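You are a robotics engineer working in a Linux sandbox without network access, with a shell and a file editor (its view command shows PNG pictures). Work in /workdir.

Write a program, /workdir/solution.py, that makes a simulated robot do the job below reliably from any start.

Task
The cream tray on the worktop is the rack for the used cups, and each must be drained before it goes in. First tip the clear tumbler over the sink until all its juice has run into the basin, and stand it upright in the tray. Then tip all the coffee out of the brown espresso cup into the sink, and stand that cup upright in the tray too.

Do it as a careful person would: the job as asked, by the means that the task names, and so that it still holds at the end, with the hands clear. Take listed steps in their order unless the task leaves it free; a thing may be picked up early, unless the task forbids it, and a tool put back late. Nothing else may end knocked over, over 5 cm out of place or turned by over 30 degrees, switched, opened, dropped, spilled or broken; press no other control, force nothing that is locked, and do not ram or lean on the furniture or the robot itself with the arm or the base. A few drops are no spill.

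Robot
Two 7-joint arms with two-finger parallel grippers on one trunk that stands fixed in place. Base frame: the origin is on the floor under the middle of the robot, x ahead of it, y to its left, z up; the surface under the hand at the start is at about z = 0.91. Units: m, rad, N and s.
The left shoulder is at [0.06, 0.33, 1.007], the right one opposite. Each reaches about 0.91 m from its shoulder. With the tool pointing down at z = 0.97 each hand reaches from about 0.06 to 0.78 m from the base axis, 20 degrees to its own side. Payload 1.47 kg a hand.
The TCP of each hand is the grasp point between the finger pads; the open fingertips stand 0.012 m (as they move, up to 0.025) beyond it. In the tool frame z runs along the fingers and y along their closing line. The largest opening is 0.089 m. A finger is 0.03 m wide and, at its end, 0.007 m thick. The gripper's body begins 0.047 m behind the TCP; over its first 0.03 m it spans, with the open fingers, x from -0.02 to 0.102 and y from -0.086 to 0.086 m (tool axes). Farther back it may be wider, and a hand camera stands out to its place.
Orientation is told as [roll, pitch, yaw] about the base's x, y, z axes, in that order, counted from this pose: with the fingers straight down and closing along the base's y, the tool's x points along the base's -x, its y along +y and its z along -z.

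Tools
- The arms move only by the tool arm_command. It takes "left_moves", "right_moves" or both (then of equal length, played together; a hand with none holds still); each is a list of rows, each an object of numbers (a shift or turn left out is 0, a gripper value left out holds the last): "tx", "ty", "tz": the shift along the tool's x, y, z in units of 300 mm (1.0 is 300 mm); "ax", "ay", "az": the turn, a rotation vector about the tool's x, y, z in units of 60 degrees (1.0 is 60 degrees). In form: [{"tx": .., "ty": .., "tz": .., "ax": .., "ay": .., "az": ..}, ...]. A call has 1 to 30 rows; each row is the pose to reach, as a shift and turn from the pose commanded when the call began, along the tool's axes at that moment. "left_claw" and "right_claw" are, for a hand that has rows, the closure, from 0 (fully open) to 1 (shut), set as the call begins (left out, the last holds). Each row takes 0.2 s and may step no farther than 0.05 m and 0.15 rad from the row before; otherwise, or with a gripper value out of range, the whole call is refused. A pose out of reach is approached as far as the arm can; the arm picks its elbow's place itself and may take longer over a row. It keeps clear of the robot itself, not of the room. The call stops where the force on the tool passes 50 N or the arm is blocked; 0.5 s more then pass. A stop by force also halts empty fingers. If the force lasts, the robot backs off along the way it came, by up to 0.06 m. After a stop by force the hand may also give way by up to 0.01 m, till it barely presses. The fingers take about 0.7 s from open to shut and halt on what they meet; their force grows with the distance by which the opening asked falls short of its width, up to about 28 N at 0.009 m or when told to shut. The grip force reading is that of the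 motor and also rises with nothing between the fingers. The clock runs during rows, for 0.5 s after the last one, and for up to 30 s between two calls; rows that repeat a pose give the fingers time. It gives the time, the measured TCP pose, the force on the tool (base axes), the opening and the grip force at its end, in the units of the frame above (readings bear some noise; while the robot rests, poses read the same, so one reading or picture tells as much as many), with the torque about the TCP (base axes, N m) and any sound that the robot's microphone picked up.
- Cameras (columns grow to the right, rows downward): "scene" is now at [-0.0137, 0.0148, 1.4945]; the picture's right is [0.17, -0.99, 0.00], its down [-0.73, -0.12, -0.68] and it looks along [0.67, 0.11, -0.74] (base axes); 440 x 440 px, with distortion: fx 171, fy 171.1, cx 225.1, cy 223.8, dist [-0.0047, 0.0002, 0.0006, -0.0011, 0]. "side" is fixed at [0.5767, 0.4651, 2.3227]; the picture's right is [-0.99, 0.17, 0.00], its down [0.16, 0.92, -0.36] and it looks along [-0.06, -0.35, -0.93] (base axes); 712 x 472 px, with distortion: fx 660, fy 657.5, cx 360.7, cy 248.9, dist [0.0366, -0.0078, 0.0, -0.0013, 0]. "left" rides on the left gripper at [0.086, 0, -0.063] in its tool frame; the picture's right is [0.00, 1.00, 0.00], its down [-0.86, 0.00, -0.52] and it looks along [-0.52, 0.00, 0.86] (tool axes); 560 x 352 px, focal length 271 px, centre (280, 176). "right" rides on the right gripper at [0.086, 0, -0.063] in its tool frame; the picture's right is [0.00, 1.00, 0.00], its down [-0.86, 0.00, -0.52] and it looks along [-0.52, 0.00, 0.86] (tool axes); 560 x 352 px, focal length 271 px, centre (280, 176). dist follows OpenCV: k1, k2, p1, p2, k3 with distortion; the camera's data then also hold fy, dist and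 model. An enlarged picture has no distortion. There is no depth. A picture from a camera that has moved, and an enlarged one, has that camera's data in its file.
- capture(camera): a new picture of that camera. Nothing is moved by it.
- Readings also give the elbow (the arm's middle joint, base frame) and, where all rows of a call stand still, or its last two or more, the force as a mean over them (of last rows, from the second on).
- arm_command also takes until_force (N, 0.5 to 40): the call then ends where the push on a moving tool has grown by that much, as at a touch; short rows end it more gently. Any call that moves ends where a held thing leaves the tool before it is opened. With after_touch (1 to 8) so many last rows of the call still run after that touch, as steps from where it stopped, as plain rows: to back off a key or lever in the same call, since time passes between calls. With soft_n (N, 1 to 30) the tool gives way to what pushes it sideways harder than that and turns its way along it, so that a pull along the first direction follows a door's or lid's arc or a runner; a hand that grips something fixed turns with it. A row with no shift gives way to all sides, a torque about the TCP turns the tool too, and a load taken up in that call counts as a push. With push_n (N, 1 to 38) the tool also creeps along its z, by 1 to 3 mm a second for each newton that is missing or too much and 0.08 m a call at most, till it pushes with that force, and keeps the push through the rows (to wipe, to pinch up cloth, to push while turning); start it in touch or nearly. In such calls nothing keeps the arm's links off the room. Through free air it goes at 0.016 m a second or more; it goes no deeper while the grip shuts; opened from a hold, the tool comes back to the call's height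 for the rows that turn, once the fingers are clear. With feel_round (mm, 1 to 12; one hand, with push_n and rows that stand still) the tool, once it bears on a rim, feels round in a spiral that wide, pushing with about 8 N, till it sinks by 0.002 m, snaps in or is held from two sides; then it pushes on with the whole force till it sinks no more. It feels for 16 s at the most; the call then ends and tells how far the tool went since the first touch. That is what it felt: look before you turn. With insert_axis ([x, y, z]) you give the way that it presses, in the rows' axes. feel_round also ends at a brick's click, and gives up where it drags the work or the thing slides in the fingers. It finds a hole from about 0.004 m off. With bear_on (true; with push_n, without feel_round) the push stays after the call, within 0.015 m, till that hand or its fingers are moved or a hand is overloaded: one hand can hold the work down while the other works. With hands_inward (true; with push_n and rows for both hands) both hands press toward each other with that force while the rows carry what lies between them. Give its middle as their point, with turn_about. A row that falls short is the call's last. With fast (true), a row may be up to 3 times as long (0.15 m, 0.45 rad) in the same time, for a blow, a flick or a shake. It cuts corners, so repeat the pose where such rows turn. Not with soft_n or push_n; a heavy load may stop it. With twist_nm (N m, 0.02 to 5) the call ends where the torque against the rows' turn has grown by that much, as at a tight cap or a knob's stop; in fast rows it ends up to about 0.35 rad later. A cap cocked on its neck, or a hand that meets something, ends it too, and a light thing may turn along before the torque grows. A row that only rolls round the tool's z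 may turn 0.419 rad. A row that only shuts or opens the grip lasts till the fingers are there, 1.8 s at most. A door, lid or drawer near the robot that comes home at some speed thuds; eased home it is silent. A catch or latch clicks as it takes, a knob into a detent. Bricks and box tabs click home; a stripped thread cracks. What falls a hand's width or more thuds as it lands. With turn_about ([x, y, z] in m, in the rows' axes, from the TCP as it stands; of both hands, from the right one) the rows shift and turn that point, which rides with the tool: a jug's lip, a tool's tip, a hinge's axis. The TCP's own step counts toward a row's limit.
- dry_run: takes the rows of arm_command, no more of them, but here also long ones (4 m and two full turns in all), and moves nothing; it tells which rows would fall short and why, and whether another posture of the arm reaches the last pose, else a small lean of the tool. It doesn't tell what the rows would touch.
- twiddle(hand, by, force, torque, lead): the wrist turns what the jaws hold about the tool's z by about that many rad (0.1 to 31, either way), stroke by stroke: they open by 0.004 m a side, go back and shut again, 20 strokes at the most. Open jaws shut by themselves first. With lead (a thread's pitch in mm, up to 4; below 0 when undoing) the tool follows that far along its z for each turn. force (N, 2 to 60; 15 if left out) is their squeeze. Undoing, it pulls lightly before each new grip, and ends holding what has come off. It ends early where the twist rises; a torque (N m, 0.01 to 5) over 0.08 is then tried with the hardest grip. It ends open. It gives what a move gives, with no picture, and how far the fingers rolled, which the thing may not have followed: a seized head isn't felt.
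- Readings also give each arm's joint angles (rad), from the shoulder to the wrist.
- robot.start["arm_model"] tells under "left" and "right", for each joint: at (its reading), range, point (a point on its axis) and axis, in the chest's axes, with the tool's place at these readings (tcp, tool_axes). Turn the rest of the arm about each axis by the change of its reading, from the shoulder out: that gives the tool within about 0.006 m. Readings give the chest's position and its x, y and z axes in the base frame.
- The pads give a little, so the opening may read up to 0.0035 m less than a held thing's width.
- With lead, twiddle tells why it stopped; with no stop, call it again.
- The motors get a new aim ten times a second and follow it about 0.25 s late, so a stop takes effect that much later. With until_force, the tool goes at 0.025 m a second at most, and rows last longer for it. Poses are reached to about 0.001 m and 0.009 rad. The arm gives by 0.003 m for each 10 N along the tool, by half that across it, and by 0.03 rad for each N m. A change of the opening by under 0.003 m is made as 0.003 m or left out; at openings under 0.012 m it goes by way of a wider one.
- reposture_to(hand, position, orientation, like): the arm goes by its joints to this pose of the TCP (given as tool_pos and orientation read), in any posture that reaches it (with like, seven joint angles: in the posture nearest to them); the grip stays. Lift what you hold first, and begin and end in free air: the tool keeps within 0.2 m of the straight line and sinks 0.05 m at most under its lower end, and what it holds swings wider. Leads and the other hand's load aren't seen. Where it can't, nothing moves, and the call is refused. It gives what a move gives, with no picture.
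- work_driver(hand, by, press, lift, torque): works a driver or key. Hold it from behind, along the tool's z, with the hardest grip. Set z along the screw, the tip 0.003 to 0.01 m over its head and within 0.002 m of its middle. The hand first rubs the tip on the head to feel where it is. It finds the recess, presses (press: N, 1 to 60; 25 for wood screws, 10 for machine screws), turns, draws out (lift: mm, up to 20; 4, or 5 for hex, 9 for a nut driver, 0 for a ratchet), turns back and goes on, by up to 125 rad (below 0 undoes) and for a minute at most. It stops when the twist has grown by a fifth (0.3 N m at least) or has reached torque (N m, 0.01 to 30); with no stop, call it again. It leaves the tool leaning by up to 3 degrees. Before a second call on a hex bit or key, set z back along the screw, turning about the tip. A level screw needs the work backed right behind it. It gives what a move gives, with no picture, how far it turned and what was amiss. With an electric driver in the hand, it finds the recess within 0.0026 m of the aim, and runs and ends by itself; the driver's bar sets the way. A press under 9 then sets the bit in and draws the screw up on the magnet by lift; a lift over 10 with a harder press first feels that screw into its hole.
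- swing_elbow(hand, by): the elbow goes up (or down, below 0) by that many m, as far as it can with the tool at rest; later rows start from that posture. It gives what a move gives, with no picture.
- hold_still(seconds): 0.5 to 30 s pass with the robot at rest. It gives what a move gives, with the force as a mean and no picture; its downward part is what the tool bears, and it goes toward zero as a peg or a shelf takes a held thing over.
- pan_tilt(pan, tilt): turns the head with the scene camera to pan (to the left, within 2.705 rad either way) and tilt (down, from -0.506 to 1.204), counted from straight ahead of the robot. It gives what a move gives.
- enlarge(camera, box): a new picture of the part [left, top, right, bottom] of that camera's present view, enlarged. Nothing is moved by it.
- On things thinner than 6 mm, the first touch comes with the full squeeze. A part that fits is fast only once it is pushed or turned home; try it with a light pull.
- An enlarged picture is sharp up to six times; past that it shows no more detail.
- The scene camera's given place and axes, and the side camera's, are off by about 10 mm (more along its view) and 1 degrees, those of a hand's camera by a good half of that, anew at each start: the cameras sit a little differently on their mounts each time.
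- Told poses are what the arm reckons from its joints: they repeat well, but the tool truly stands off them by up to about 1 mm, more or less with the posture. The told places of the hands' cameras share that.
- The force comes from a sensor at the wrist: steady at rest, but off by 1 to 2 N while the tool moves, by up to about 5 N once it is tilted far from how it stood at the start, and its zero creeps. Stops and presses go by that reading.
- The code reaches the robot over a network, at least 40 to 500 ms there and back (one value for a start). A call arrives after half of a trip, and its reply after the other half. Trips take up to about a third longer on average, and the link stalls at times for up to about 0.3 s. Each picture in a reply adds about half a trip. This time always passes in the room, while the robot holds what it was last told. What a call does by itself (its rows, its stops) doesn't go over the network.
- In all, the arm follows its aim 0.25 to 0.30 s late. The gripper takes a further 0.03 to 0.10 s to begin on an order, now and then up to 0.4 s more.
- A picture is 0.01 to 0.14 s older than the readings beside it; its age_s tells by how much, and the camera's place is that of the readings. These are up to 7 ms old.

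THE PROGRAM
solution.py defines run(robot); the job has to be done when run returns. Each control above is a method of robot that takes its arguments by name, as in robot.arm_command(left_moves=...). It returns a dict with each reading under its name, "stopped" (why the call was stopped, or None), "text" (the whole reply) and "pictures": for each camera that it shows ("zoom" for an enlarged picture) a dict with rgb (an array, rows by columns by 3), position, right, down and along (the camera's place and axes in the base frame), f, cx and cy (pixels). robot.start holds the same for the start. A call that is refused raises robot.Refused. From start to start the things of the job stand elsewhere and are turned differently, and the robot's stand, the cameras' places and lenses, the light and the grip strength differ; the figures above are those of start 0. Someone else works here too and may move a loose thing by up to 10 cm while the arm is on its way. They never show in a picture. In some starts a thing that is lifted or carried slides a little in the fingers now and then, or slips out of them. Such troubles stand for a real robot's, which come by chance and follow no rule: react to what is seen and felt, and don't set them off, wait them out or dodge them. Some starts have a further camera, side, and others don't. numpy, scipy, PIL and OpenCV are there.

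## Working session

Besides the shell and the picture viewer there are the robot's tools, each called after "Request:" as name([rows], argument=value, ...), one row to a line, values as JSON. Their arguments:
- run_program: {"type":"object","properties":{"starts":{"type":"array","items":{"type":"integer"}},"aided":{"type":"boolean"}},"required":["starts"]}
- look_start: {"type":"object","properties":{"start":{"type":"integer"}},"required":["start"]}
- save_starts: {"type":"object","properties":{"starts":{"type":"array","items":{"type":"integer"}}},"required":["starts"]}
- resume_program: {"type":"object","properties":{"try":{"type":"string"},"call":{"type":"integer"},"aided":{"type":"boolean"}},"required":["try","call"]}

Start 0 reads:
time: 0.0
left_tool_pos: [0.3149, 0.0599, 1.2543]
left_orientation: [0.0, 0.0, 0.001]
left_wrist_force: [0.0, 0.0, 0.0]
left_wrist_torque: [0.0, 0.0, 0.0]
left_finger_gap: 0.0889
left_grip_force: 0.1
left_joint angles: [0.716, -0.162, 0.082, 1.361, 0.014, 1.943, -2.34]
left_elbow: [0.0601, 0.324, 1.3052]
right_tool_pos: [0.3256, -0.217, 1.2306]
right_orientation: [0.0, 0.002, 0.002]
right_wrist_force: [0.0, 0.0, 0.0]
right_wrist_torque: [0.0, 0.0, 0.0]
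right_finger_gap: 0.0889
right_grip_force: 0.0
right_joint angles: [1.15, -0.548, -0.419, 1.695, -0.229, 1.946, -2.442]
right_elbow: [0.0339, -0.441, 1.2821]
chest position: [0.0002, 0.0, 1.0071]
chest axes: [[1.0, 0.0004, 0.0], [-0.0004, 1.0, 0.0], [0.0, 0.0, 1.0]]
head pan, tilt: [0.166, 0.827]
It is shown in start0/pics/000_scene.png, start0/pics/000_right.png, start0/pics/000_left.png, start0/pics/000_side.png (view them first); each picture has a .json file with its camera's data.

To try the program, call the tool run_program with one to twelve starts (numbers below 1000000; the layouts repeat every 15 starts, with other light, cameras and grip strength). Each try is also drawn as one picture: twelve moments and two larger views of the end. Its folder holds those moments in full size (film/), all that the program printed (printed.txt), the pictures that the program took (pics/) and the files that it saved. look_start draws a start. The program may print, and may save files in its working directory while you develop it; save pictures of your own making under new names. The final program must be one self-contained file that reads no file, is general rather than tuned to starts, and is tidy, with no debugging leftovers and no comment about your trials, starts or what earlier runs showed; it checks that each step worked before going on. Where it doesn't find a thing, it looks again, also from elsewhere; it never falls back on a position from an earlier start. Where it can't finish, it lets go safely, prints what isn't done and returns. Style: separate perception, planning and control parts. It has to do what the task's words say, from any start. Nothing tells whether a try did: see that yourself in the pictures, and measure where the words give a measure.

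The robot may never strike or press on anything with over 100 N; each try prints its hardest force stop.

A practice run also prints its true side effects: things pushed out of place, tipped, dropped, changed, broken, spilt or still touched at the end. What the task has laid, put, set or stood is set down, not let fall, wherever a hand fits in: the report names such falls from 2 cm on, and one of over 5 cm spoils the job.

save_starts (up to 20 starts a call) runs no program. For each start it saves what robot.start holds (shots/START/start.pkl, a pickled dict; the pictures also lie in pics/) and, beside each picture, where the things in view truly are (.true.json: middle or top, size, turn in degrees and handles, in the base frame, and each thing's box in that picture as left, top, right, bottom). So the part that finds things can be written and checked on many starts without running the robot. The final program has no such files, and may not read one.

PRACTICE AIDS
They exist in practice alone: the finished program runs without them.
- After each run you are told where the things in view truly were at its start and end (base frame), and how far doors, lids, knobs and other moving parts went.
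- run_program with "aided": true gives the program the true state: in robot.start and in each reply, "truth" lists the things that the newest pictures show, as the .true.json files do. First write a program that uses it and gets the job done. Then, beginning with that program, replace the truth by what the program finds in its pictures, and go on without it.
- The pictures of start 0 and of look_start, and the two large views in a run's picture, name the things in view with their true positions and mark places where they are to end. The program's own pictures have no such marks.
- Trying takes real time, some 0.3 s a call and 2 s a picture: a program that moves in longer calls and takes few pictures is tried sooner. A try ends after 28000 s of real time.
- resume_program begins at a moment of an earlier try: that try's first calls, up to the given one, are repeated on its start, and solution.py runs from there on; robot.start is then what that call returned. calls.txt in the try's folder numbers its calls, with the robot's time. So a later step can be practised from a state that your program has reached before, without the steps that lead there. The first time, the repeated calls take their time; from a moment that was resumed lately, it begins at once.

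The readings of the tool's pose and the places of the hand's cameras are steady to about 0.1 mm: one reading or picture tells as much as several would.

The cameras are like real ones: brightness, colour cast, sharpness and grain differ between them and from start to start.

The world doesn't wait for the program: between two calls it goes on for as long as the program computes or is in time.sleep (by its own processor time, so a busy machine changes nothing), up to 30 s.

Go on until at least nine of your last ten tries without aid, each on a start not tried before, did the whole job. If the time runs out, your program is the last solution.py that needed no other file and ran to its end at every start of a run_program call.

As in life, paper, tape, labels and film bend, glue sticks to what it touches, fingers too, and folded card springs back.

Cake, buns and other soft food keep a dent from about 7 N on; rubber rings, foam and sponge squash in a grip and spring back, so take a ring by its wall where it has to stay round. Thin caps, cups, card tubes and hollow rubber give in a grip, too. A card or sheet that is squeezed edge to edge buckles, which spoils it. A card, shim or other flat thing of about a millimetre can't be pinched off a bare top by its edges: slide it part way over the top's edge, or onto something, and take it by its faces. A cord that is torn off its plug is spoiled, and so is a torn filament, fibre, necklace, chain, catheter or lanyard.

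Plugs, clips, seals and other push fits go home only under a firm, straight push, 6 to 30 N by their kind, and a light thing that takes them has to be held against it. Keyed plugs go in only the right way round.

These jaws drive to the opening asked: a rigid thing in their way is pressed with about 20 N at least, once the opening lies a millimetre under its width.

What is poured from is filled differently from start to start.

```bash
cd /workdir; ls -laR . | head -50; cat start0/pics/*.json; nproc; free -g; python3 -V; pip list 2>/dev/null | head -50
```

```text
.:
total 16
drwxr-xr-x  4 agent agent 4096 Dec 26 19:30 .
drwxr-xr-x 22 root  root  4096 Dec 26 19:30 ..
drwxr-xr-x  2 agent agent 4096 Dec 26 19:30 pics
drwxr-xr-x  3 agent agent 4096 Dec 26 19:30 start0

./pics:
total 8
drwxr-xr-x 2 agent agent 4096 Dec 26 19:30 .
drwxr-xr-x 4 agent agent 4096 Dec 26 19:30 ..

./start0:
total 12
drwxr-xr-x 3 agent agent 4096 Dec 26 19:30 .
drwxr-xr-x 4 agent agent 4096 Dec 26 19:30 ..
drwxr-xr-x 2 agent agent 4096 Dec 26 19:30 pics

./start0/pics:
total 1276
drwxr-xr-x 2 agent agent   4096 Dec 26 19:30 .
drwxr-xr-x 3 agent agent   4096 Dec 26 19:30 ..
-rw-r--r-- 1 agent agent    195 Jan  1  1970 000_left.json
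-rw-r--r-- 1 agent agent 258848 Jan  1  1970 000_left.png
-rw-r--r-- 1 agent agent    190 Jan  1  1970 000_right.json
-rw-r--r-- 1 agent agent 259600 Jan  1  1970 000_right.png
-rw-r--r-- 1 agent agent    275 Jan  1  1970 000_scene.json
-rw-r--r-- 1 agent agent 294366 Jan  1  1970 000_scene.png
-rw-r--r-- 1 agent agent    272 Jan  1  1970 000_side.json
-rw-r--r-- 1 agent agent 462255 Jan  1  1970 000_side.png
{"position": [0.2283, 0.0615, 1.3179], "right": [-0.0021, 1.0, -0.0005], "down": [0.8555, 0.0021, 0.5178], "along": [0.5178, 0.0007, -0.8555], "f": 271.0, "cx": 280.0, "cy": 176.0, "age_s": 0.05}{"position": [0.24, -0.2172, 1.2939], "right": [-0.0024, 1.0, -0.0015], "down": [0.856, 0.0028, 0.5169], "along": [0.5169, 0.0, -0.856], "f": 271.0, "cx": 280.0, "cy": 176.0, "age_s": 0.029}{"position": [-0.0137, 0.0148, 1.4945], "right": [0.166, -0.9861, 0.0], "down": [-0.726, -0.1222, -0.6768], "along": [0.6674, 0.1123, -0.7362], "f": 171.0, "cx": 225.1, "cy": 223.8, "fy": 171.1, "dist": [-0.0047, 0.0002, 0.0006, -0.0011, 0], "model": "radial", "age_s": 0.02}{"position": [0.5767, 0.4651, 2.3227], "right": [-0.9853, 0.1711, 0.0], "down": [0.1599, 0.9207, -0.356], "along": [-0.0609, -0.3508, -0.9345], "f": 660.0, "cx": 360.7, "cy": 248.9, "fy": 657.5, "dist": [0.0366, -0.0078, 0.0, -0.0013, 0], "model": "radial", "age_s": 0.12}2
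               total        used        free      shared  buff/cache   available
Mem:               3           0           3           0           0           3
Swap:              0           0           0
Python 3.13.15
```

View /workdir/start0/pics/000_scene.png

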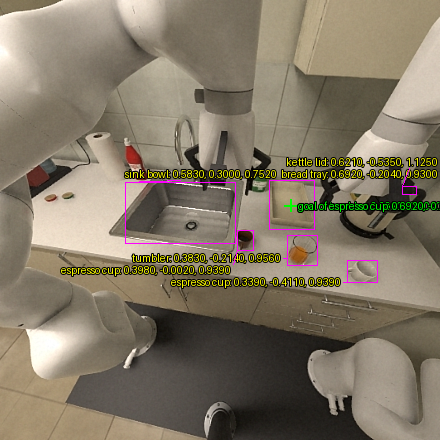

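View /workdir/start0/pics/000_side.png

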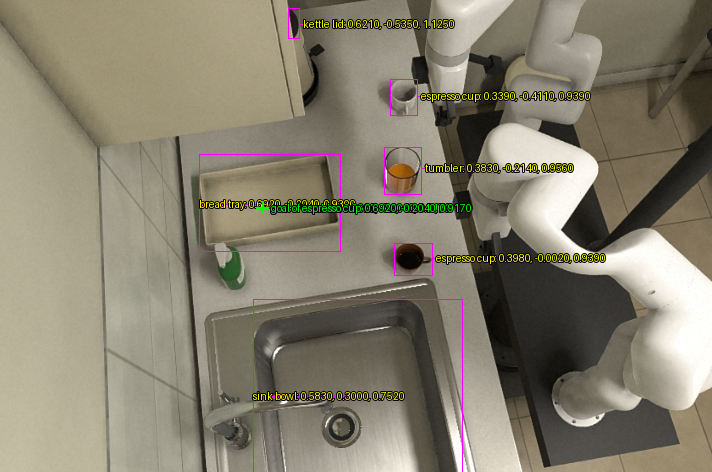

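View /workdir/start0/pics/000_left.png

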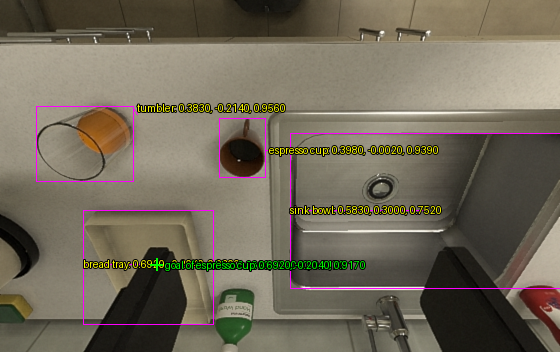

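View /workdir/start0/pics/000_right.png

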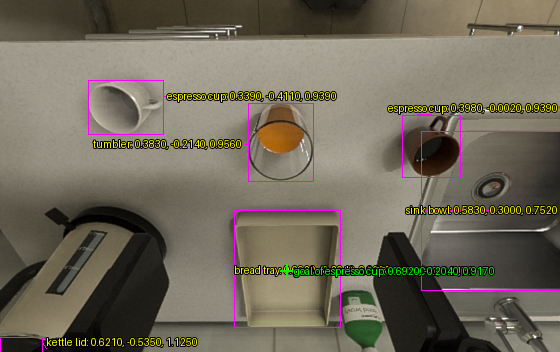

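Request:
save_starts(starts=[0,1,2,3,4,5,6,7,8,9,10,11,12,13,14])

```text
shots/0: start.pkl, pics/000_scene.true.json, pics/000_right.true.json, pics/000_left.true.json, pics/000_side.true.json
shots/1: start.pkl, pics/000_scene.true.json, pics/000_right.true.json, pics/000_left.true.json, pics/000_side.true.json
shots/2: start.pkl, pics/000_scene.true.json, pics/000_right.true.json, pics/000_left.true.json, pics/000_side.true.json
shots/3: start.pkl, pics/000_scene.true.json, pics/000_right.true.json, pics/000_left.true.json, pics/000_side.true.json
shots/4: start.pkl, pics/000_scene.true.json, pics/000_right.true.json, pics/000_left.true.json, pics/000_side.true.json
shots/5: start.pkl, pics/000_scene.true.json, pics/000_right.true.json, pics/000_left.true.json, pics/000_side.true.json
shots/6: start.pkl, pics/000_scene.true.json, pics/000_right.true.json, pics/000_left.true.json, pics/000_side.true.json
shots/7: start.pkl, pics/000_scene.true.json, pics/000_right.true.json, pics/000_left.true.json, pics/000_side.true.json
shots/8: start.pkl, pics/000_scene.true.json, pics/000_right.true.json, pics/000_left.true.json, pics/000_side.true.json
shots/9: start.pkl, pics/000_scene.true.json, pics/000_right.true.json, pics/000_left.true.json, pics/000_side.true.json
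shots/10: start.pkl, pics/000_scene.true.json, pics/000_right.true.json, pics/000_left.true.json, pics/000_side.true.json
shots/11: start.pkl, pics/000_scene.true.json, pics/000_right.true.json, pics/000_left.true.json, pics/000_side.true.json
shots/12: start.pkl, pics/000_scene.true.json, pics/000_right.true.json, pics/000_left.true.json, pics/000_side.true.json
shots/13: start.pkl, pics/000_scene.true.json, pics/000_right.true.json, pics/000_left.true.json, pics/000_side.true.json
shots/14: start.pkl, pics/000_scene.true.json, pics/000_right.true.json, pics/000_left.true.json, pics/000_side.true.json
```

```bash
cd /workdir; ls -R shots/0; cat shots/0/pics/000_scene.true.json; echo; python3 -c "
import pickle,numpy as np
s=pickle.load(open('shots/0/start.pkl','rb'))
for k,v in s.items():
    if k=='pictures':
        for c,p in v.items(): print(c,{kk:(vv.shape if kk=='rgb' else vv) for kk,vv in p.items()})
    else: print(k,repr(v))
"; python3 -c "
import cv2, scipy, numpy, PIL; print(cv2.__version__, scipy.__version__, numpy.__version__, PIL.__version__)"; python3 -c "import matplotlib; print(matplotlib.__version__)"; python3 -c "import torch"; python3 -c "import sklearn"; which gcc g++ cc
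```

```text
shots/0:
pics
start.pkl

shots/0/pics:
000_left.json
000_left.png
000_left.true.json
000_right.json
000_right.png
000_right.true.json
000_scene.json
000_scene.png
000_scene.true.json
000_side.json
000_side.png
000_side.true.json
{"time_s": 0.0, "things": [{"name": "tumbler", "centre": [0.383, -0.214, 0.956], "size": [0.08, 0.078, 0.092], "yaw": -18.0, "tilt": 0, "foot_top_z": [0.91, 1.002], "box": [287, 235, 317, 265]}, {"name": "sink bowl", "centre": [0.583, 0.3, 0.752], "size": [0.468, 0.381, 0.316], "yaw": -90.0, "tilt": 0, "foot_top_z": [0.594, 0.91], "box": [125, 182, 235, 243]}, {"name": "bread tray", "centre": [0.692, -0.204, 0.93], "size": [0.3, 0.18, 0.04], "yaw": 0.0, "tilt": 0, "foot_top_z": [0.91, 0.95], "box": [269, 180, 314, 229]}, {"name": "espresso cup", "centre": [0.398, -0.002, 0.939], "size": [0.082, 0.062, 0.058], "yaw": 170.0, "tilt": 0, "foot_top_z": [0.91, 0.968], "box": [237, 230, 253, 250]}, {"name": "espresso cup", "centre": [0.339, -0.411, 0.939], "size": [0.082, 0.062, 0.058], "yaw": 90.0, "tilt": 0, "foot_top_z": [0.91, 0.968], "box": [347, 260, 377, 282]}, {"name": "kettle lid", "centre": [0.621, -0.535, 1.125], "handles": [[0.62, -0.519, 1.148]], "moves": "turns", "axis": [1.0, 0.0, 0.0], "pivot": [0.62, -0.593, 1.125], "now": -0.0, "shut_open": [0.0, 82.0], "box": [402, 186, 416, 194]}]}
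stopped None
text 'time: 0.0\nleft_tool_pos: [0.3149, 0.0599, 1.2543]\nleft_orientation: [0.0, 0.0, 0.001]\nleft_wrist_force: [0.0, 0.0, 0.0]\nleft_wrist_torque: [0.0, 0.0, 0.0]\nleft_finger_gap: 0.0889\nleft_grip_force: 0.1\nleft_joint angles: [0.716, -0.162, 0.082, 1.361, 0.014, 1.943, -2.34]\nleft_elbow: [0.0601, 0.324, 1.3052]\nright_tool_pos: [0.3256, -0.217, 1.2306]\nright_orientation: [0.0, 0.002, 0.002]\nright_wrist_force: [0.0, 0.0, 0.0]\nright_wrist_torque: [0.0, 0.0, 0.0]\nright_finger_gap: 0.0889\nright_grip_force: 0.0\nright_joint angles: [1.15, -0.548, -0.419, 1.695, -0.229, 1.946, -2.442]\nright_elbow: [0.0339, -0.441, 1.2821]\nchest position: [0.0002, 0.0, 1.0071]\nchest axes: [[1.0, 0.0004, 0.0], [-0.0004, 1.0, 0.0], [0.0, 0.0, 1.0]]\nhead pan, tilt: [0.166, 0.827]'
time 0.0
left_tool_pos [0.3149, 0.0599, 1.2543]
left_orientation [0.0, 0.0, 0.001]
left_wrist_force [0.0, 0.0, 0.0]
left_wrist_torque [0.0, 0.0, 0.0]
left_finger_gap 0.0889
left_grip_force 0.1
left_joint angles [0.716, -0.162, 0.082, 1.361, 0.014, 1.943, -2.34]
left_elbow [0.0601, 0.324, 1.3052]
right_tool_pos [0.3256, -0.217, 1.2306]
right_orientation [0.0, 0.002, 0.002]
right_wrist_force [0.0, 0.0, 0.0]
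right_wrist_torque [0.0, 0.0, 0.0]
right_finger_gap 0.0889
right_grip_force 0.0
right_joint angles [1.15, -0.548, -0.419, 1.695, -0.229, 1.946, -2.442]
right_elbow [0.0339, -0.441, 1.2821]
chest position [0.0002, 0.0, 1.0071]
chest axes [[1.0, 0.0004, 0.0], [-0.0004, 1.0, 0.0], [0.0, 0.0, 1.0]]
head pan, tilt [0.166, 0.827]
scene {'position': array([-0.0137,  0.0148,  1.4945]), 'right': array([ 0.166 , -0.9861,  0.    ]), 'down': array([-0.726 , -0.1222, -0.6768]), 'along': array([ 0.6674,  0.1123, -0.7362]), 'f': 171.0, 'cx': 225.1, 'cy': 223.8, 'fy': 171.1, 'dist': array([-0.0047,  0.0002,  0.0006, -0.0011,  0.    ]), 'model': 'radial', 'age_s': 0.02, 'rgb': (440, 440, 3)}
right {'position': array([ 0.24  , -0.2172,  1.2939]), 'right': array([-0.0024,  1.    , -0.0015]), 'down': array([0.856 , 0.0028, 0.5169]), 'along': array([ 0.5169,  0.    , -0.856 ]), 'f': 271.0, 'cx': 280.0, 'cy': 176.0, 'age_s': 0.029, 'rgb': (352, 560, 3)}
left {'position': array([0.2283, 0.0615, 1.3179]), 'right': array([-2.1e-03,  1.0e+00, -5.0e-04]), 'down': array([0.8555, 0.0021, 0.5178]), 'along': array([ 5.178e-01,  7.000e-04, -8.555e-01]), 'f': 271.0, 'cx': 280.0, 'cy': 176.0, 'age_s': 0.05, 'rgb': (352, 560, 3)}
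side {'position': array([0.5767, 0.4651, 2.3227]), 'right': array([-0.9853,  0.1711,  0.    ]), 'down': array([ 0.1599,  0.9207, -0.356 ]), 'along': array([-0.0609, -0.3508, -0.9345]), 'f': 660.0, 'cx': 360.7, 'cy': 248.9, 'fy': 657.5, 'dist': array([ 0.0366, -0.0078,  0.    , -0.0013,  0.    ]), 'model': 'radial', 'age_s': 0.12, 'rgb': (472, 712, 3)}
arm_model {'left': {'at': [0.71541, -0.16319, 0.08151, 1.36188, 0.01414, 1.9422, -2.33979], 'range': [[-3.05433, 3.05433], [-2.02458, 2.05949], [-3.05433, 3.05433], [-0.05236, 3.15905], [-3.05433, 3.05433], [-1.65806, 3.10669], [-3.05433, 3.05433]], 'point': [[0.06, 0.33, 0.0], [0.06, 0.33, 0.0], [0.0241, 0.3612, 0.2891], [0.0602, 0.3241, 0.2976], [0.262, 0.1144, 0.4942], [0.262, 0.1144, 0.4942], [0.3149, 0.0598, 0.3972]], 'axis': [[0.0, 0.0, -1.0], [0.6559, 0.7549, 0.0], [0.1226, -0.1066, -0.9867], [0.7144, 0.6996, 0.0132], [-0.6485, 0.6691, -0.3631], [0.718, 0.696, 0.0], [-0.0001, 0.0001, 1.0]], 'slides': [False, False, False, False, False, False, False], 'tcp': [0.3149, 0.0598, 0.2474], 'tool_axes': [[-1.0, -0.0009, -0.0001], [-0.0009, 1.0, -0.0001], [0.0001, -0.0001, -1.0]]}, 'right': {'at': [1.15017, -0.54734, -0.41888, 1.69524, -0.22916, 1.94657, -2.44102], 'range': [[-3.05433, 3.05433], [-2.02458, 2.05949], [-3.05433, 3.05433], [-0.05236, 3.15905], [-3.05433, 3.05433], [-1.65806, 3.10669], [-3.05433, 3.05433]], 'point': [[0.06, -0.33, 0.0], [0.06, -0.33, 0.0], [-0.0023, -0.4692, 0.2502], [0.034, -0.4405, 0.2752], [0.2677, -0.2661, 0.4707], [0.2677, -0.2661, 0.4707], [0.3257, -0.2171, 0.3736]], 'axis': [[0.0, 0.0, 1.0], [-0.9129, 0.4083, 0.0], [-0.2125, -0.4751, 0.8539], [-0.6921, 0.6901, 0.2117], [0.7109, 0.6007, 0.3658], [-0.6456, 0.7637, 0.0003], [-0.0012, -0.0006, -1.0]], 'slides': [False, False, False, False, False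, False, False], 'tcp': [0.3255, -0.2172, 0.2238], 'tool_axes': [[-1.0, -0.0011, 0.0012], [-0.0011, 1.0, -0.0006], [-0.0012, -0.0006, -1.0]]}}
4.12.0 1.16.1 2.3.5 12.3.0Traceback (most recent call last):
  File "<string>", line 1, in <module>
    import matplotlib; print(matplotlib.__version__)
    ^^^^^^^^^^^^^^^^^
ModuleNotFoundError: No module named 'matplotlib'
Traceback (most recent call last):
  File "<string>", line 1, in <module>
    import torch
ModuleNotFoundError: No module named 'torch'
Traceback (most recent call last):
  File "<string>", line 1, in <module>
    import sklearn
ModuleNotFoundError: No module named 'sklearn'
which: no gcc in (/usr/local/sbin:/usr/local/bin:/usr/sbin:/usr/bin:/sbin:/bin)
which: no g++ in (/usr/local/sbin:/usr/local/bin:/usr/sbin:/usr/bin:/sbin:/bin)
which: no cc in (/usr/local/sbin:/usr/local/bin:/usr/sbin:/usr/bin:/sbin:/bin)
```

```bash
cd /workdir; python3 -c "
import json,pickle
for i in range(15):
    seen={}
    import glob
    for f in sorted(glob.glob(f'shots/{i}/pics/*.true.json')):
        d=json.load(open(f))
        L=d if isinstance(d,list) else d.get('things',d)
        for t in L:
            k=json.dumps({a:b for a,b in t.items() if 'box' not in a})
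            seen[k]=1
    s=pickle.load(open(f'shots/{i}/start.pkl','rb'))
    print('== start',i,list(s['pictures']),s['left_tool_pos'],s['right_tool_pos'])
    for k in seen: print('   ',k)
"
```

```text
== start 0 ['scene', 'right', 'left', 'side'] [0.3149, 0.0599, 1.2543] [0.3256, -0.217, 1.2306]
    {"name": "tumbler", "centre": [0.383, -0.214, 0.956], "size": [0.08, 0.078, 0.092], "yaw": -18.0, "tilt": 0, "foot_top_z": [0.91, 1.002]}
    {"name": "sink bowl", "centre": [0.583, 0.3, 0.752], "size": [0.468, 0.381, 0.316], "yaw": -90.0, "tilt": 0, "foot_top_z": [0.594, 0.91]}
    {"name": "bread tray", "centre": [0.692, -0.204, 0.93], "size": [0.3, 0.18, 0.04], "yaw": 0.0, "tilt": 0, "foot_top_z": [0.91, 0.95]}
    {"name": "espresso cup", "centre": [0.398, -0.002, 0.939], "size": [0.082, 0.062, 0.058], "yaw": 170.0, "tilt": 0, "foot_top_z": [0.91, 0.968]}
    {"name": "espresso cup", "centre": [0.339, -0.411, 0.939], "size": [0.082, 0.062, 0.058], "yaw": 90.0, "tilt": 0, "foot_top_z": [0.91, 0.968]}
    {"name": "kettle lid", "centre": [0.621, -0.535, 1.125], "handles": [[0.62, -0.519, 1.148]], "moves": "turns", "axis": [1.0, 0.0, 0.0], "pivot": [0.62, -0.593, 1.125], "now": -0.0, "shut_open": [0.0, 82.0]}
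== start 1 ['scene', 'right', 'left', 'side'] [0.3624, 0.1483, 1.2447] [0.335, -0.2024, 1.2002]
    {"name": "tumbler", "centre": [0.48, -0.219, 0.956], "size": [0.08, 0.078, 0.092], "yaw": 174.0, "tilt": 0, "foot_top_z": [0.91, 1.002]}
    {"name": "sink bowl", "centre": [0.684, 0.35, 0.752], "size": [0.468, 0.381, 0.316], "yaw": -90.0, "tilt": 0, "foot_top_z": [0.594, 0.91]}
    {"name": "bread tray", "centre": [0.654, -0.208, 0.93], "size": [0.3, 0.18, 0.04], "yaw": 86.0, "tilt": 0, "foot_top_z": [0.91, 0.95]}
    {"name": "espresso cup", "centre": [0.457, 0.022, 0.939], "size": [0.082, 0.062, 0.058], "yaw": -76.0, "tilt": 0, "foot_top_z": [0.91, 0.968]}
    {"name": "espresso cup", "centre": [0.47, -0.438, 0.939], "size": [0.082, 0.062, 0.058], "yaw": 90.0, "tilt": 0, "foot_top_z": [0.91, 0.968]}
== start 2 ['scene', 'right', 'left', 'side'] [0.3, 0.1133, 1.2696] [0.4261, -0.2481, 1.1915]
    {"name": "tumbler", "centre": [0.403, -0.235, 0.956], "size": [0.08, 0.078, 0.092], "yaw": 114.0, "tilt": 0, "foot_top_z": [0.91, 1.002]}
    {"name": "sink bowl", "centre": [0.633, 0.3, 0.752], "size": [0.468, 0.381, 0.316], "yaw": -90.0, "tilt": 0, "foot_top_z": [0.594, 0.91]}
    {"name": "bread tray", "centre": [0.625, -0.103, 0.932], "size": [0.3, 0.18, 0.04], "yaw": -108.0, "tilt": 1, "foot_top_z": [0.91, 0.953]}
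    {"name": "espresso cup", "centre": [0.378, -0.063, 0.939], "size": [0.082, 0.062, 0.058], "yaw": -131.0, "tilt": 0, "foot_top_z": [0.91, 0.968]}
    {"name": "espresso cup", "centre": [0.357, -0.411, 0.939], "size": [0.082, 0.062, 0.058], "yaw": 90.0, "tilt": 0, "foot_top_z": [0.91, 0.968]}
    {"name": "kettle lid", "centre": [0.671, -0.535, 1.125], "handles": [[0.67, -0.519, 1.148]], "moves": "turns", "axis": [1.0, 0.0, 0.0], "pivot": [0.67, -0.593, 1.125], "now": -0.0, "shut_open": [0.0, 82.0]}
    {"name": "kettle", "centre": [0.67, -0.563, 1.024], "size": [0.219, 0.156, 0.196], "yaw": -90.0, "tilt": 0, "foot_top_z": [0.926, 1.122], "handles": [[0.67, -0.657, 1.039]]}
    {"name": "kettle switch", "centre": [0.574, -0.587, 0.948], "handles": [[0.569, -0.59, 0.952]], "moves": "turns", "axis": [0.5, -0.87, 0.0], "pivot": [0.608, -0.568, 0.948], "now": 0.0, "shut_open": [0.0, 14.0]}
== start 3 ['scene', 'right', 'left', 'side'] [0.3583, 0.1579, 1.2339] [0.2782, -0.1567, 1.2815]
    {"name": "tumbler", "centre": [0.381, -0.2, 0.956], "size": [0.08, 0.078, 0.092], "yaw": -102.0, "tilt": 0, "foot_top_z": [0.91, 1.002]}
    {"name": "sink bowl", "centre": [0.633, 0.35, 0.752], "size": [0.468, 0.381, 0.316], "yaw": -90.0, "tilt": 0, "foot_top_z": [0.594, 0.91]}
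    {"name": "bread tray", "centre": [0.624, -0.104, 0.93], "size": [0.3, 0.18, 0.04], "yaw": 37.0, "tilt": 0, "foot_top_z": [0.91, 0.95]}
    {"name": "espresso cup", "centre": [0.386, -0.024, 0.939], "size": [0.082, 0.062, 0.058], "yaw": -111.0, "tilt": 0, "foot_top_z": [0.91, 0.968]}
    {"name": "espresso cup", "centre": [0.345, -0.361, 0.939], "size": [0.082, 0.062, 0.058], "yaw": 90.0, "tilt": 0, "foot_top_z": [0.91, 0.968]}
== start 4 ['scene', 'right', 'left', 'side'] [0.3649, 0.1416, 1.1972] [0.3547, -0.1663, 1.191]
    {"name": "tumbler", "centre": [0.373, -0.104, 0.956], "size": [0.08, 0.078, 0.092], "yaw": -142.0, "tilt": 0, "foot_top_z": [0.91, 1.002]}
    {"name": "sink bowl", "centre": [0.583, 0.3, 0.752], "size": [0.468, 0.381, 0.316], "yaw": -90.0, "tilt": 0, "foot_top_z": [0.594, 0.91]}
    {"name": "bread tray", "centre": [0.579, -0.258, 0.93], "size": [0.3, 0.18, 0.04], "yaw": 82.0, "tilt": 0, "foot_top_z": [0.91, 0.95]}
    {"name": "espresso cup", "centre": [0.496, -0.009, 0.939], "size": [0.082, 0.062, 0.058], "yaw": -61.0, "tilt": 0, "foot_top_z": [0.91, 0.968]}
    {"name": "espresso cup", "centre": [0.37, -0.442, 0.939], "size": [0.082, 0.062, 0.058], "yaw": 90.0, "tilt": 0, "foot_top_z": [0.91, 0.968]}
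    {"name": "tap spout", "centre": [0.739, 0.3, 1.182], "handles": [[0.627, 0.3, 1.146]], "moves": "turns", "axis": [0.0, 0.0, 1.0], "pivot": [0.817, 0.3, 1.002], "now": 0.0, "shut_open": [0.0, 60.0]}
== start 5 ['scene', 'right', 'left', 'side'] [0.3091, 0.0839, 1.2734] [0.3363, -0.2003, 1.2654]
    {"name": "tumbler", "centre": [0.511, -0.482, 0.956], "size": [0.08, 0.078, 0.092], "yaw": 92.0, "tilt": 0, "foot_top_z": [0.91, 1.002]}
    {"name": "sink bowl", "centre": [0.633, 0.3, 0.752], "size": [0.468, 0.381, 0.316], "yaw": -90.0, "tilt": 0, "foot_top_z": [0.594, 0.91]}
    {"name": "bread tray", "centre": [0.754, -0.251, 0.93], "size": [0.3, 0.18, 0.04], "yaw": -9.0, "tilt": 0, "foot_top_z": [0.91, 0.95]}
    {"name": "espresso cup", "centre": [0.534, -0.013, 0.939], "size": [0.082, 0.062, 0.058], "yaw": 66.0, "tilt": 0, "foot_top_z": [0.91, 0.968]}
    {"name": "espresso cup", "centre": [0.42, -0.454, 0.939], "size": [0.082, 0.062, 0.058], "yaw": 90.0, "tilt": 0, "foot_top_z": [0.91, 0.968]}
== start 6 ['scene', 'right', 'left', 'side'] [0.3142, 0.0619, 1.2758] [0.3479, -0.1804, 1.1911]
    {"name": "tumbler", "centre": [0.422, -0.334, 0.956], "size": [0.08, 0.078, 0.092], "yaw": -28.0, "tilt": 0, "foot_top_z": [0.91, 1.002]}
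    {"name": "sink bowl", "centre": [0.634, 0.3, 0.752], "size": [0.468, 0.381, 0.316], "yaw": -90.0, "tilt": 0, "foot_top_z": [0.594, 0.91]}
    {"name": "bread tray", "centre": [0.667, -0.225, 0.93], "size": [0.3, 0.18, 0.04], "yaw": -13.0, "tilt": 0, "foot_top_z": [0.91, 0.95]}
    {"name": "espresso cup", "centre": [0.467, -0.029, 0.939], "size": [0.082, 0.062, 0.058], "yaw": -72.0, "tilt": 0, "foot_top_z": [0.91, 0.968]}
    {"name": "espresso cup", "centre": [0.42, -0.464, 0.939], "size": [0.082, 0.062, 0.058], "yaw": 90.0, "tilt": 0, "foot_top_z": [0.91, 0.968]}
== start 7 ['scene', 'right', 'left', 'side'] [0.3561, 0.1632, 1.1876] [0.3428, -0.189, 1.2324]
    {"name": "tumbler", "centre": [0.452, -0.213, 0.956], "size": [0.08, 0.078, 0.092], "yaw": 128.0, "tilt": 0, "foot_top_z": [0.91, 1.002]}
    {"name": "sink bowl", "centre": [0.634, 0.3, 0.752], "size": [0.468, 0.381, 0.316], "yaw": -90.0, "tilt": 0, "foot_top_z": [0.594, 0.91]}
    {"name": "bread tray", "centre": [0.641, -0.093, 0.932], "size": [0.3, 0.18, 0.04], "yaw": -92.0, "tilt": 1, "foot_top_z": [0.91, 0.953]}
    {"name": "espresso cup", "centre": [0.367, -0.066, 0.939], "size": [0.082, 0.062, 0.058], "yaw": -85.0, "tilt": 0, "foot_top_z": [0.91, 0.968]}
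    {"name": "espresso cup", "centre": [0.42, -0.36, 0.939], "size": [0.082, 0.062, 0.058], "yaw": 90.0, "tilt": 0, "foot_top_z": [0.91, 0.968]}
== start 8 ['scene', 'right', 'left', 'side'] [0.3088, 0.0855, 1.2735] [0.3135, -0.2347, 1.2481]
    {"name": "tumbler", "centre": [0.413, -0.205, 0.956], "size": [0.08, 0.078, 0.092], "yaw": 99.0, "tilt": 0, "foot_top_z": [0.91, 1.002]}
    {"name": "sink bowl", "centre": [0.683, 0.3, 0.752], "size": [0.468, 0.381, 0.316], "yaw": -90.0, "tilt": 0, "foot_top_z": [0.594, 0.91]}
    {"name": "bread tray", "centre": [0.743, -0.218, 0.93], "size": [0.3, 0.18, 0.04], "yaw": 1.0, "tilt": 0, "foot_top_z": [0.91, 0.95]}
    {"name": "espresso cup", "centre": [0.467, -0.1, 0.939], "size": [0.082, 0.062, 0.058], "yaw": 99.0, "tilt": 0, "foot_top_z": [0.91, 0.968]}
    {"name": "espresso cup", "centre": [0.47, -0.353, 0.939], "size": [0.082, 0.062, 0.058], "yaw": 90.0, "tilt": 0, "foot_top_z": [0.91, 0.968]}
== start 9 ['scene', 'right', 'left', 'side'] [0.3575, 0.1603, 1.1836] [0.3602, -0.1523, 1.2617]
    {"name": "tumbler", "centre": [0.505, -0.138, 0.956], "size": [0.08, 0.078, 0.092], "yaw": 53.0, "tilt": 0, "foot_top_z": [0.91, 1.002]}
    {"name": "sink bowl", "centre": [0.633, 0.35, 0.752], "size": [0.468, 0.381, 0.316], "yaw": -90.0, "tilt": 0, "foot_top_z": [0.594, 0.91]}
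    {"name": "bread tray", "centre": [0.696, -0.15, 0.93], "size": [0.3, 0.18, 0.04], "yaw": 90.0, "tilt": 0, "foot_top_z": [0.91, 0.95]}
    {"name": "espresso cup", "centre": [0.531, -0.025, 0.939], "size": [0.082, 0.062, 0.058], "yaw": 24.0, "tilt": 0, "foot_top_z": [0.91, 0.968]}
    {"name": "espresso cup", "centre": [0.486, -0.361, 0.939], "size": [0.082, 0.062, 0.058], "yaw": 90.0, "tilt": 0, "foot_top_z": [0.91, 0.968]}
== start 10 ['scene', 'right', 'left', 'side'] [0.3178, 0.0418, 1.1603] [0.3231, -0.2217, 1.234]
    {"name": "tumbler", "centre": [0.359, -0.087, 0.956], "size": [0.08, 0.078, 0.092], "yaw": -172.0, "tilt": 0, "foot_top_z": [0.91, 1.002]}
    {"name": "sink bowl", "centre": [0.633, 0.25, 0.752], "size": [0.468, 0.381, 0.316], "yaw": -90.0, "tilt": 0, "foot_top_z": [0.594, 0.91]}
    {"name": "bread tray", "centre": [0.754, -0.31, 0.93], "size": [0.3, 0.18, 0.04], "yaw": 177.0, "tilt": 0, "foot_top_z": [0.91, 0.95]}
    {"name": "espresso cup", "centre": [0.471, -0.181, 0.939], "size": [0.082, 0.062, 0.058], "yaw": 40.0, "tilt": 0, "foot_top_z": [0.91, 0.968]}
    {"name": "espresso cup", "centre": [0.463, -0.461, 0.939], "size": [0.082, 0.062, 0.058], "yaw": 90.0, "tilt": 0, "foot_top_z": [0.91, 0.968]}
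== start 11 ['scene', 'right', 'left', 'side'] [0.3702, 0.1283, 1.2031] [0.347, -0.1814, 1.2411]
    {"name": "tumbler", "centre": [0.404, -0.202, 0.956], "size": [0.08, 0.078, 0.092], "yaw": -109.0, "tilt": 0, "foot_top_z": [0.91, 1.002]}
    {"name": "sink bowl", "centre": [0.633, 0.35, 0.752], "size": [0.468, 0.381, 0.316], "yaw": -90.0, "tilt": 0, "foot_top_z": [0.594, 0.91]}
    {"name": "bread tray", "centre": [0.737, -0.194, 0.93], "size": [0.3, 0.18, 0.04], "yaw": 18.0, "tilt": 0, "foot_top_z": [0.91, 0.95]}
    {"name": "espresso cup", "centre": [0.403, -0.055, 0.939], "size": [0.082, 0.062, 0.058], "yaw": -3.0, "tilt": 0, "foot_top_z": [0.91, 0.968]}
    {"name": "espresso cup", "centre": [0.42, -0.429, 0.939], "size": [0.082, 0.062, 0.058], "yaw": 90.0, "tilt": 0, "foot_top_z": [0.91, 0.968]}
== start 12 ['scene', 'right', 'left', 'side'] [0.371, 0.1252, 1.1887] [0.3495, -0.1752, 1.2673]
    {"name": "tumbler", "centre": [0.364, -0.096, 0.956], "size": [0.08, 0.078, 0.092], "yaw": -29.0, "tilt": 0, "foot_top_z": [0.91, 1.002]}
    {"name": "sink bowl", "centre": [0.633, 0.35, 0.752], "size": [0.468, 0.381, 0.316], "yaw": -90.0, "tilt": 0, "foot_top_z": [0.594, 0.91]}
    {"name": "bread tray", "centre": [0.768, -0.263, 0.93], "size": [0.3, 0.18, 0.04], "yaw": -170.0, "tilt": 0, "foot_top_z": [0.91, 0.95]}
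    {"name": "espresso cup", "centre": [0.59, 0.027, 0.939], "size": [0.082, 0.062, 0.058], "yaw": -58.0, "tilt": 0, "foot_top_z": [0.91, 0.968]}
    {"name": "espresso cup", "centre": [0.502, -0.361, 0.939], "size": [0.082, 0.062, 0.058], "yaw": 90.0, "tilt": 0, "foot_top_z": [0.91, 0.968]}
== start 13 ['scene', 'right', 'left', 'side'] [0.3512, 0.1736, 1.2688] [0.3477, -0.1803, 1.2206]
    {"name": "tumbler", "centre": [0.448, -0.253, 0.956], "size": [0.08, 0.078, 0.092], "yaw": -161.0, "tilt": 0, "foot_top_z": [0.91, 1.002]}
    {"name": "sink bowl", "centre": [0.684, 0.35, 0.752], "size": [0.468, 0.381, 0.316], "yaw": -90.0, "tilt": 0, "foot_top_z": [0.594, 0.91]}
    {"name": "bread tray", "centre": [0.74, -0.038, 0.932], "size": [0.3, 0.18, 0.04], "yaw": -94.0, "tilt": 1, "foot_top_z": [0.91, 0.953]}
    {"name": "espresso cup", "centre": [0.424, 0.015, 0.939], "size": [0.082, 0.062, 0.058], "yaw": -163.0, "tilt": 0, "foot_top_z": [0.91, 0.968]}
    {"name": "espresso cup", "centre": [0.396, -0.361, 0.939], "size": [0.082, 0.062, 0.058], "yaw": 90.0, "tilt": 0, "foot_top_z": [0.91, 0.968]}
== start 14 ['scene', 'right', 'left', 'side'] [0.3856, 0.0683, 1.1922] [0.3403, -0.1936, 1.2095]
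    {"name": "tumbler", "centre": [0.509, -0.159, 0.956], "size": [0.08, 0.078, 0.092], "yaw": 54.0, "tilt": 0, "foot_top_z": [0.91, 1.002]}
    {"name": "sink bowl", "centre": [0.634, 0.3, 0.752], "size": [0.468, 0.381, 0.316], "yaw": -90.0, "tilt": 0, "foot_top_z": [0.594, 0.91]}
    {"name": "bread tray", "centre": [0.767, -0.29, 0.93], "size": [0.3, 0.18, 0.04], "yaw": 166.0, "tilt": 0, "foot_top_z": [0.91, 0.95]}
    {"name": "espresso cup", "centre": [0.441, -0.033, 0.939], "size": [0.082, 0.062, 0.058], "yaw": -140.0, "tilt": 0, "foot_top_z": [0.91, 0.968]}
    {"name": "espresso cup", "centre": [0.475, -0.411, 0.939], "size": [0.082, 0.062, 0.058], "yaw": 90.0, "tilt": 0, "foot_top_z": [0.91, 0.968]}
```

```bash
cd /workdir; mkdir -p dev view; cat > dev/montage.py <<'E'
import pickle,numpy as np,cv2,sys
def load(i): return pickle.load(open(f'/workdir/shots/{i}/start.pkl','rb'))
def mont(ims,cols,w=None):
    if w: ims=[cv2.resize(i,(w,int(i.shape[0]*w/i.shape[1])),interpolation=cv2.INTER_AREA if w<i.shape[1] else cv2.INTER_CUBIC) for i in ims]
    h=max(i.shape[0] for i in ims); W=max(i.shape[1] for i in ims)
    rows=(len(ims)+cols-1)//cols
    o=np.zeros((rows*h,cols*W,3),np.uint8)
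    for k,i in enumerate(ims):
        r,c=divmod(k,cols); o[r*h:r*h+i.shape[0],c*W:c*W+i.shape[1]]=i
    return o
def save(p,im): cv2.imwrite(p,np.ascontiguousarray(im[...,::-1]))
def lab(im,t):
    im=np.ascontiguousarray(im).copy(); cv2.putText(im,str(t),(5,20),0,0.6,(255,255,0),2); return im
if __name__=='__main__':
    for cam,cols in (('scene',4),('right',3),('left',3),('side',3)):
        ims=[lab(load(i)['pictures'][cam]['rgb'],i) for i in range(15)]
        save(f'/workdir/view/m_{cam}.png',mont(ims,cols,w=560 if cam=='side' else None))
E
python3 dev/montage.py
```

```text
(no output)
```

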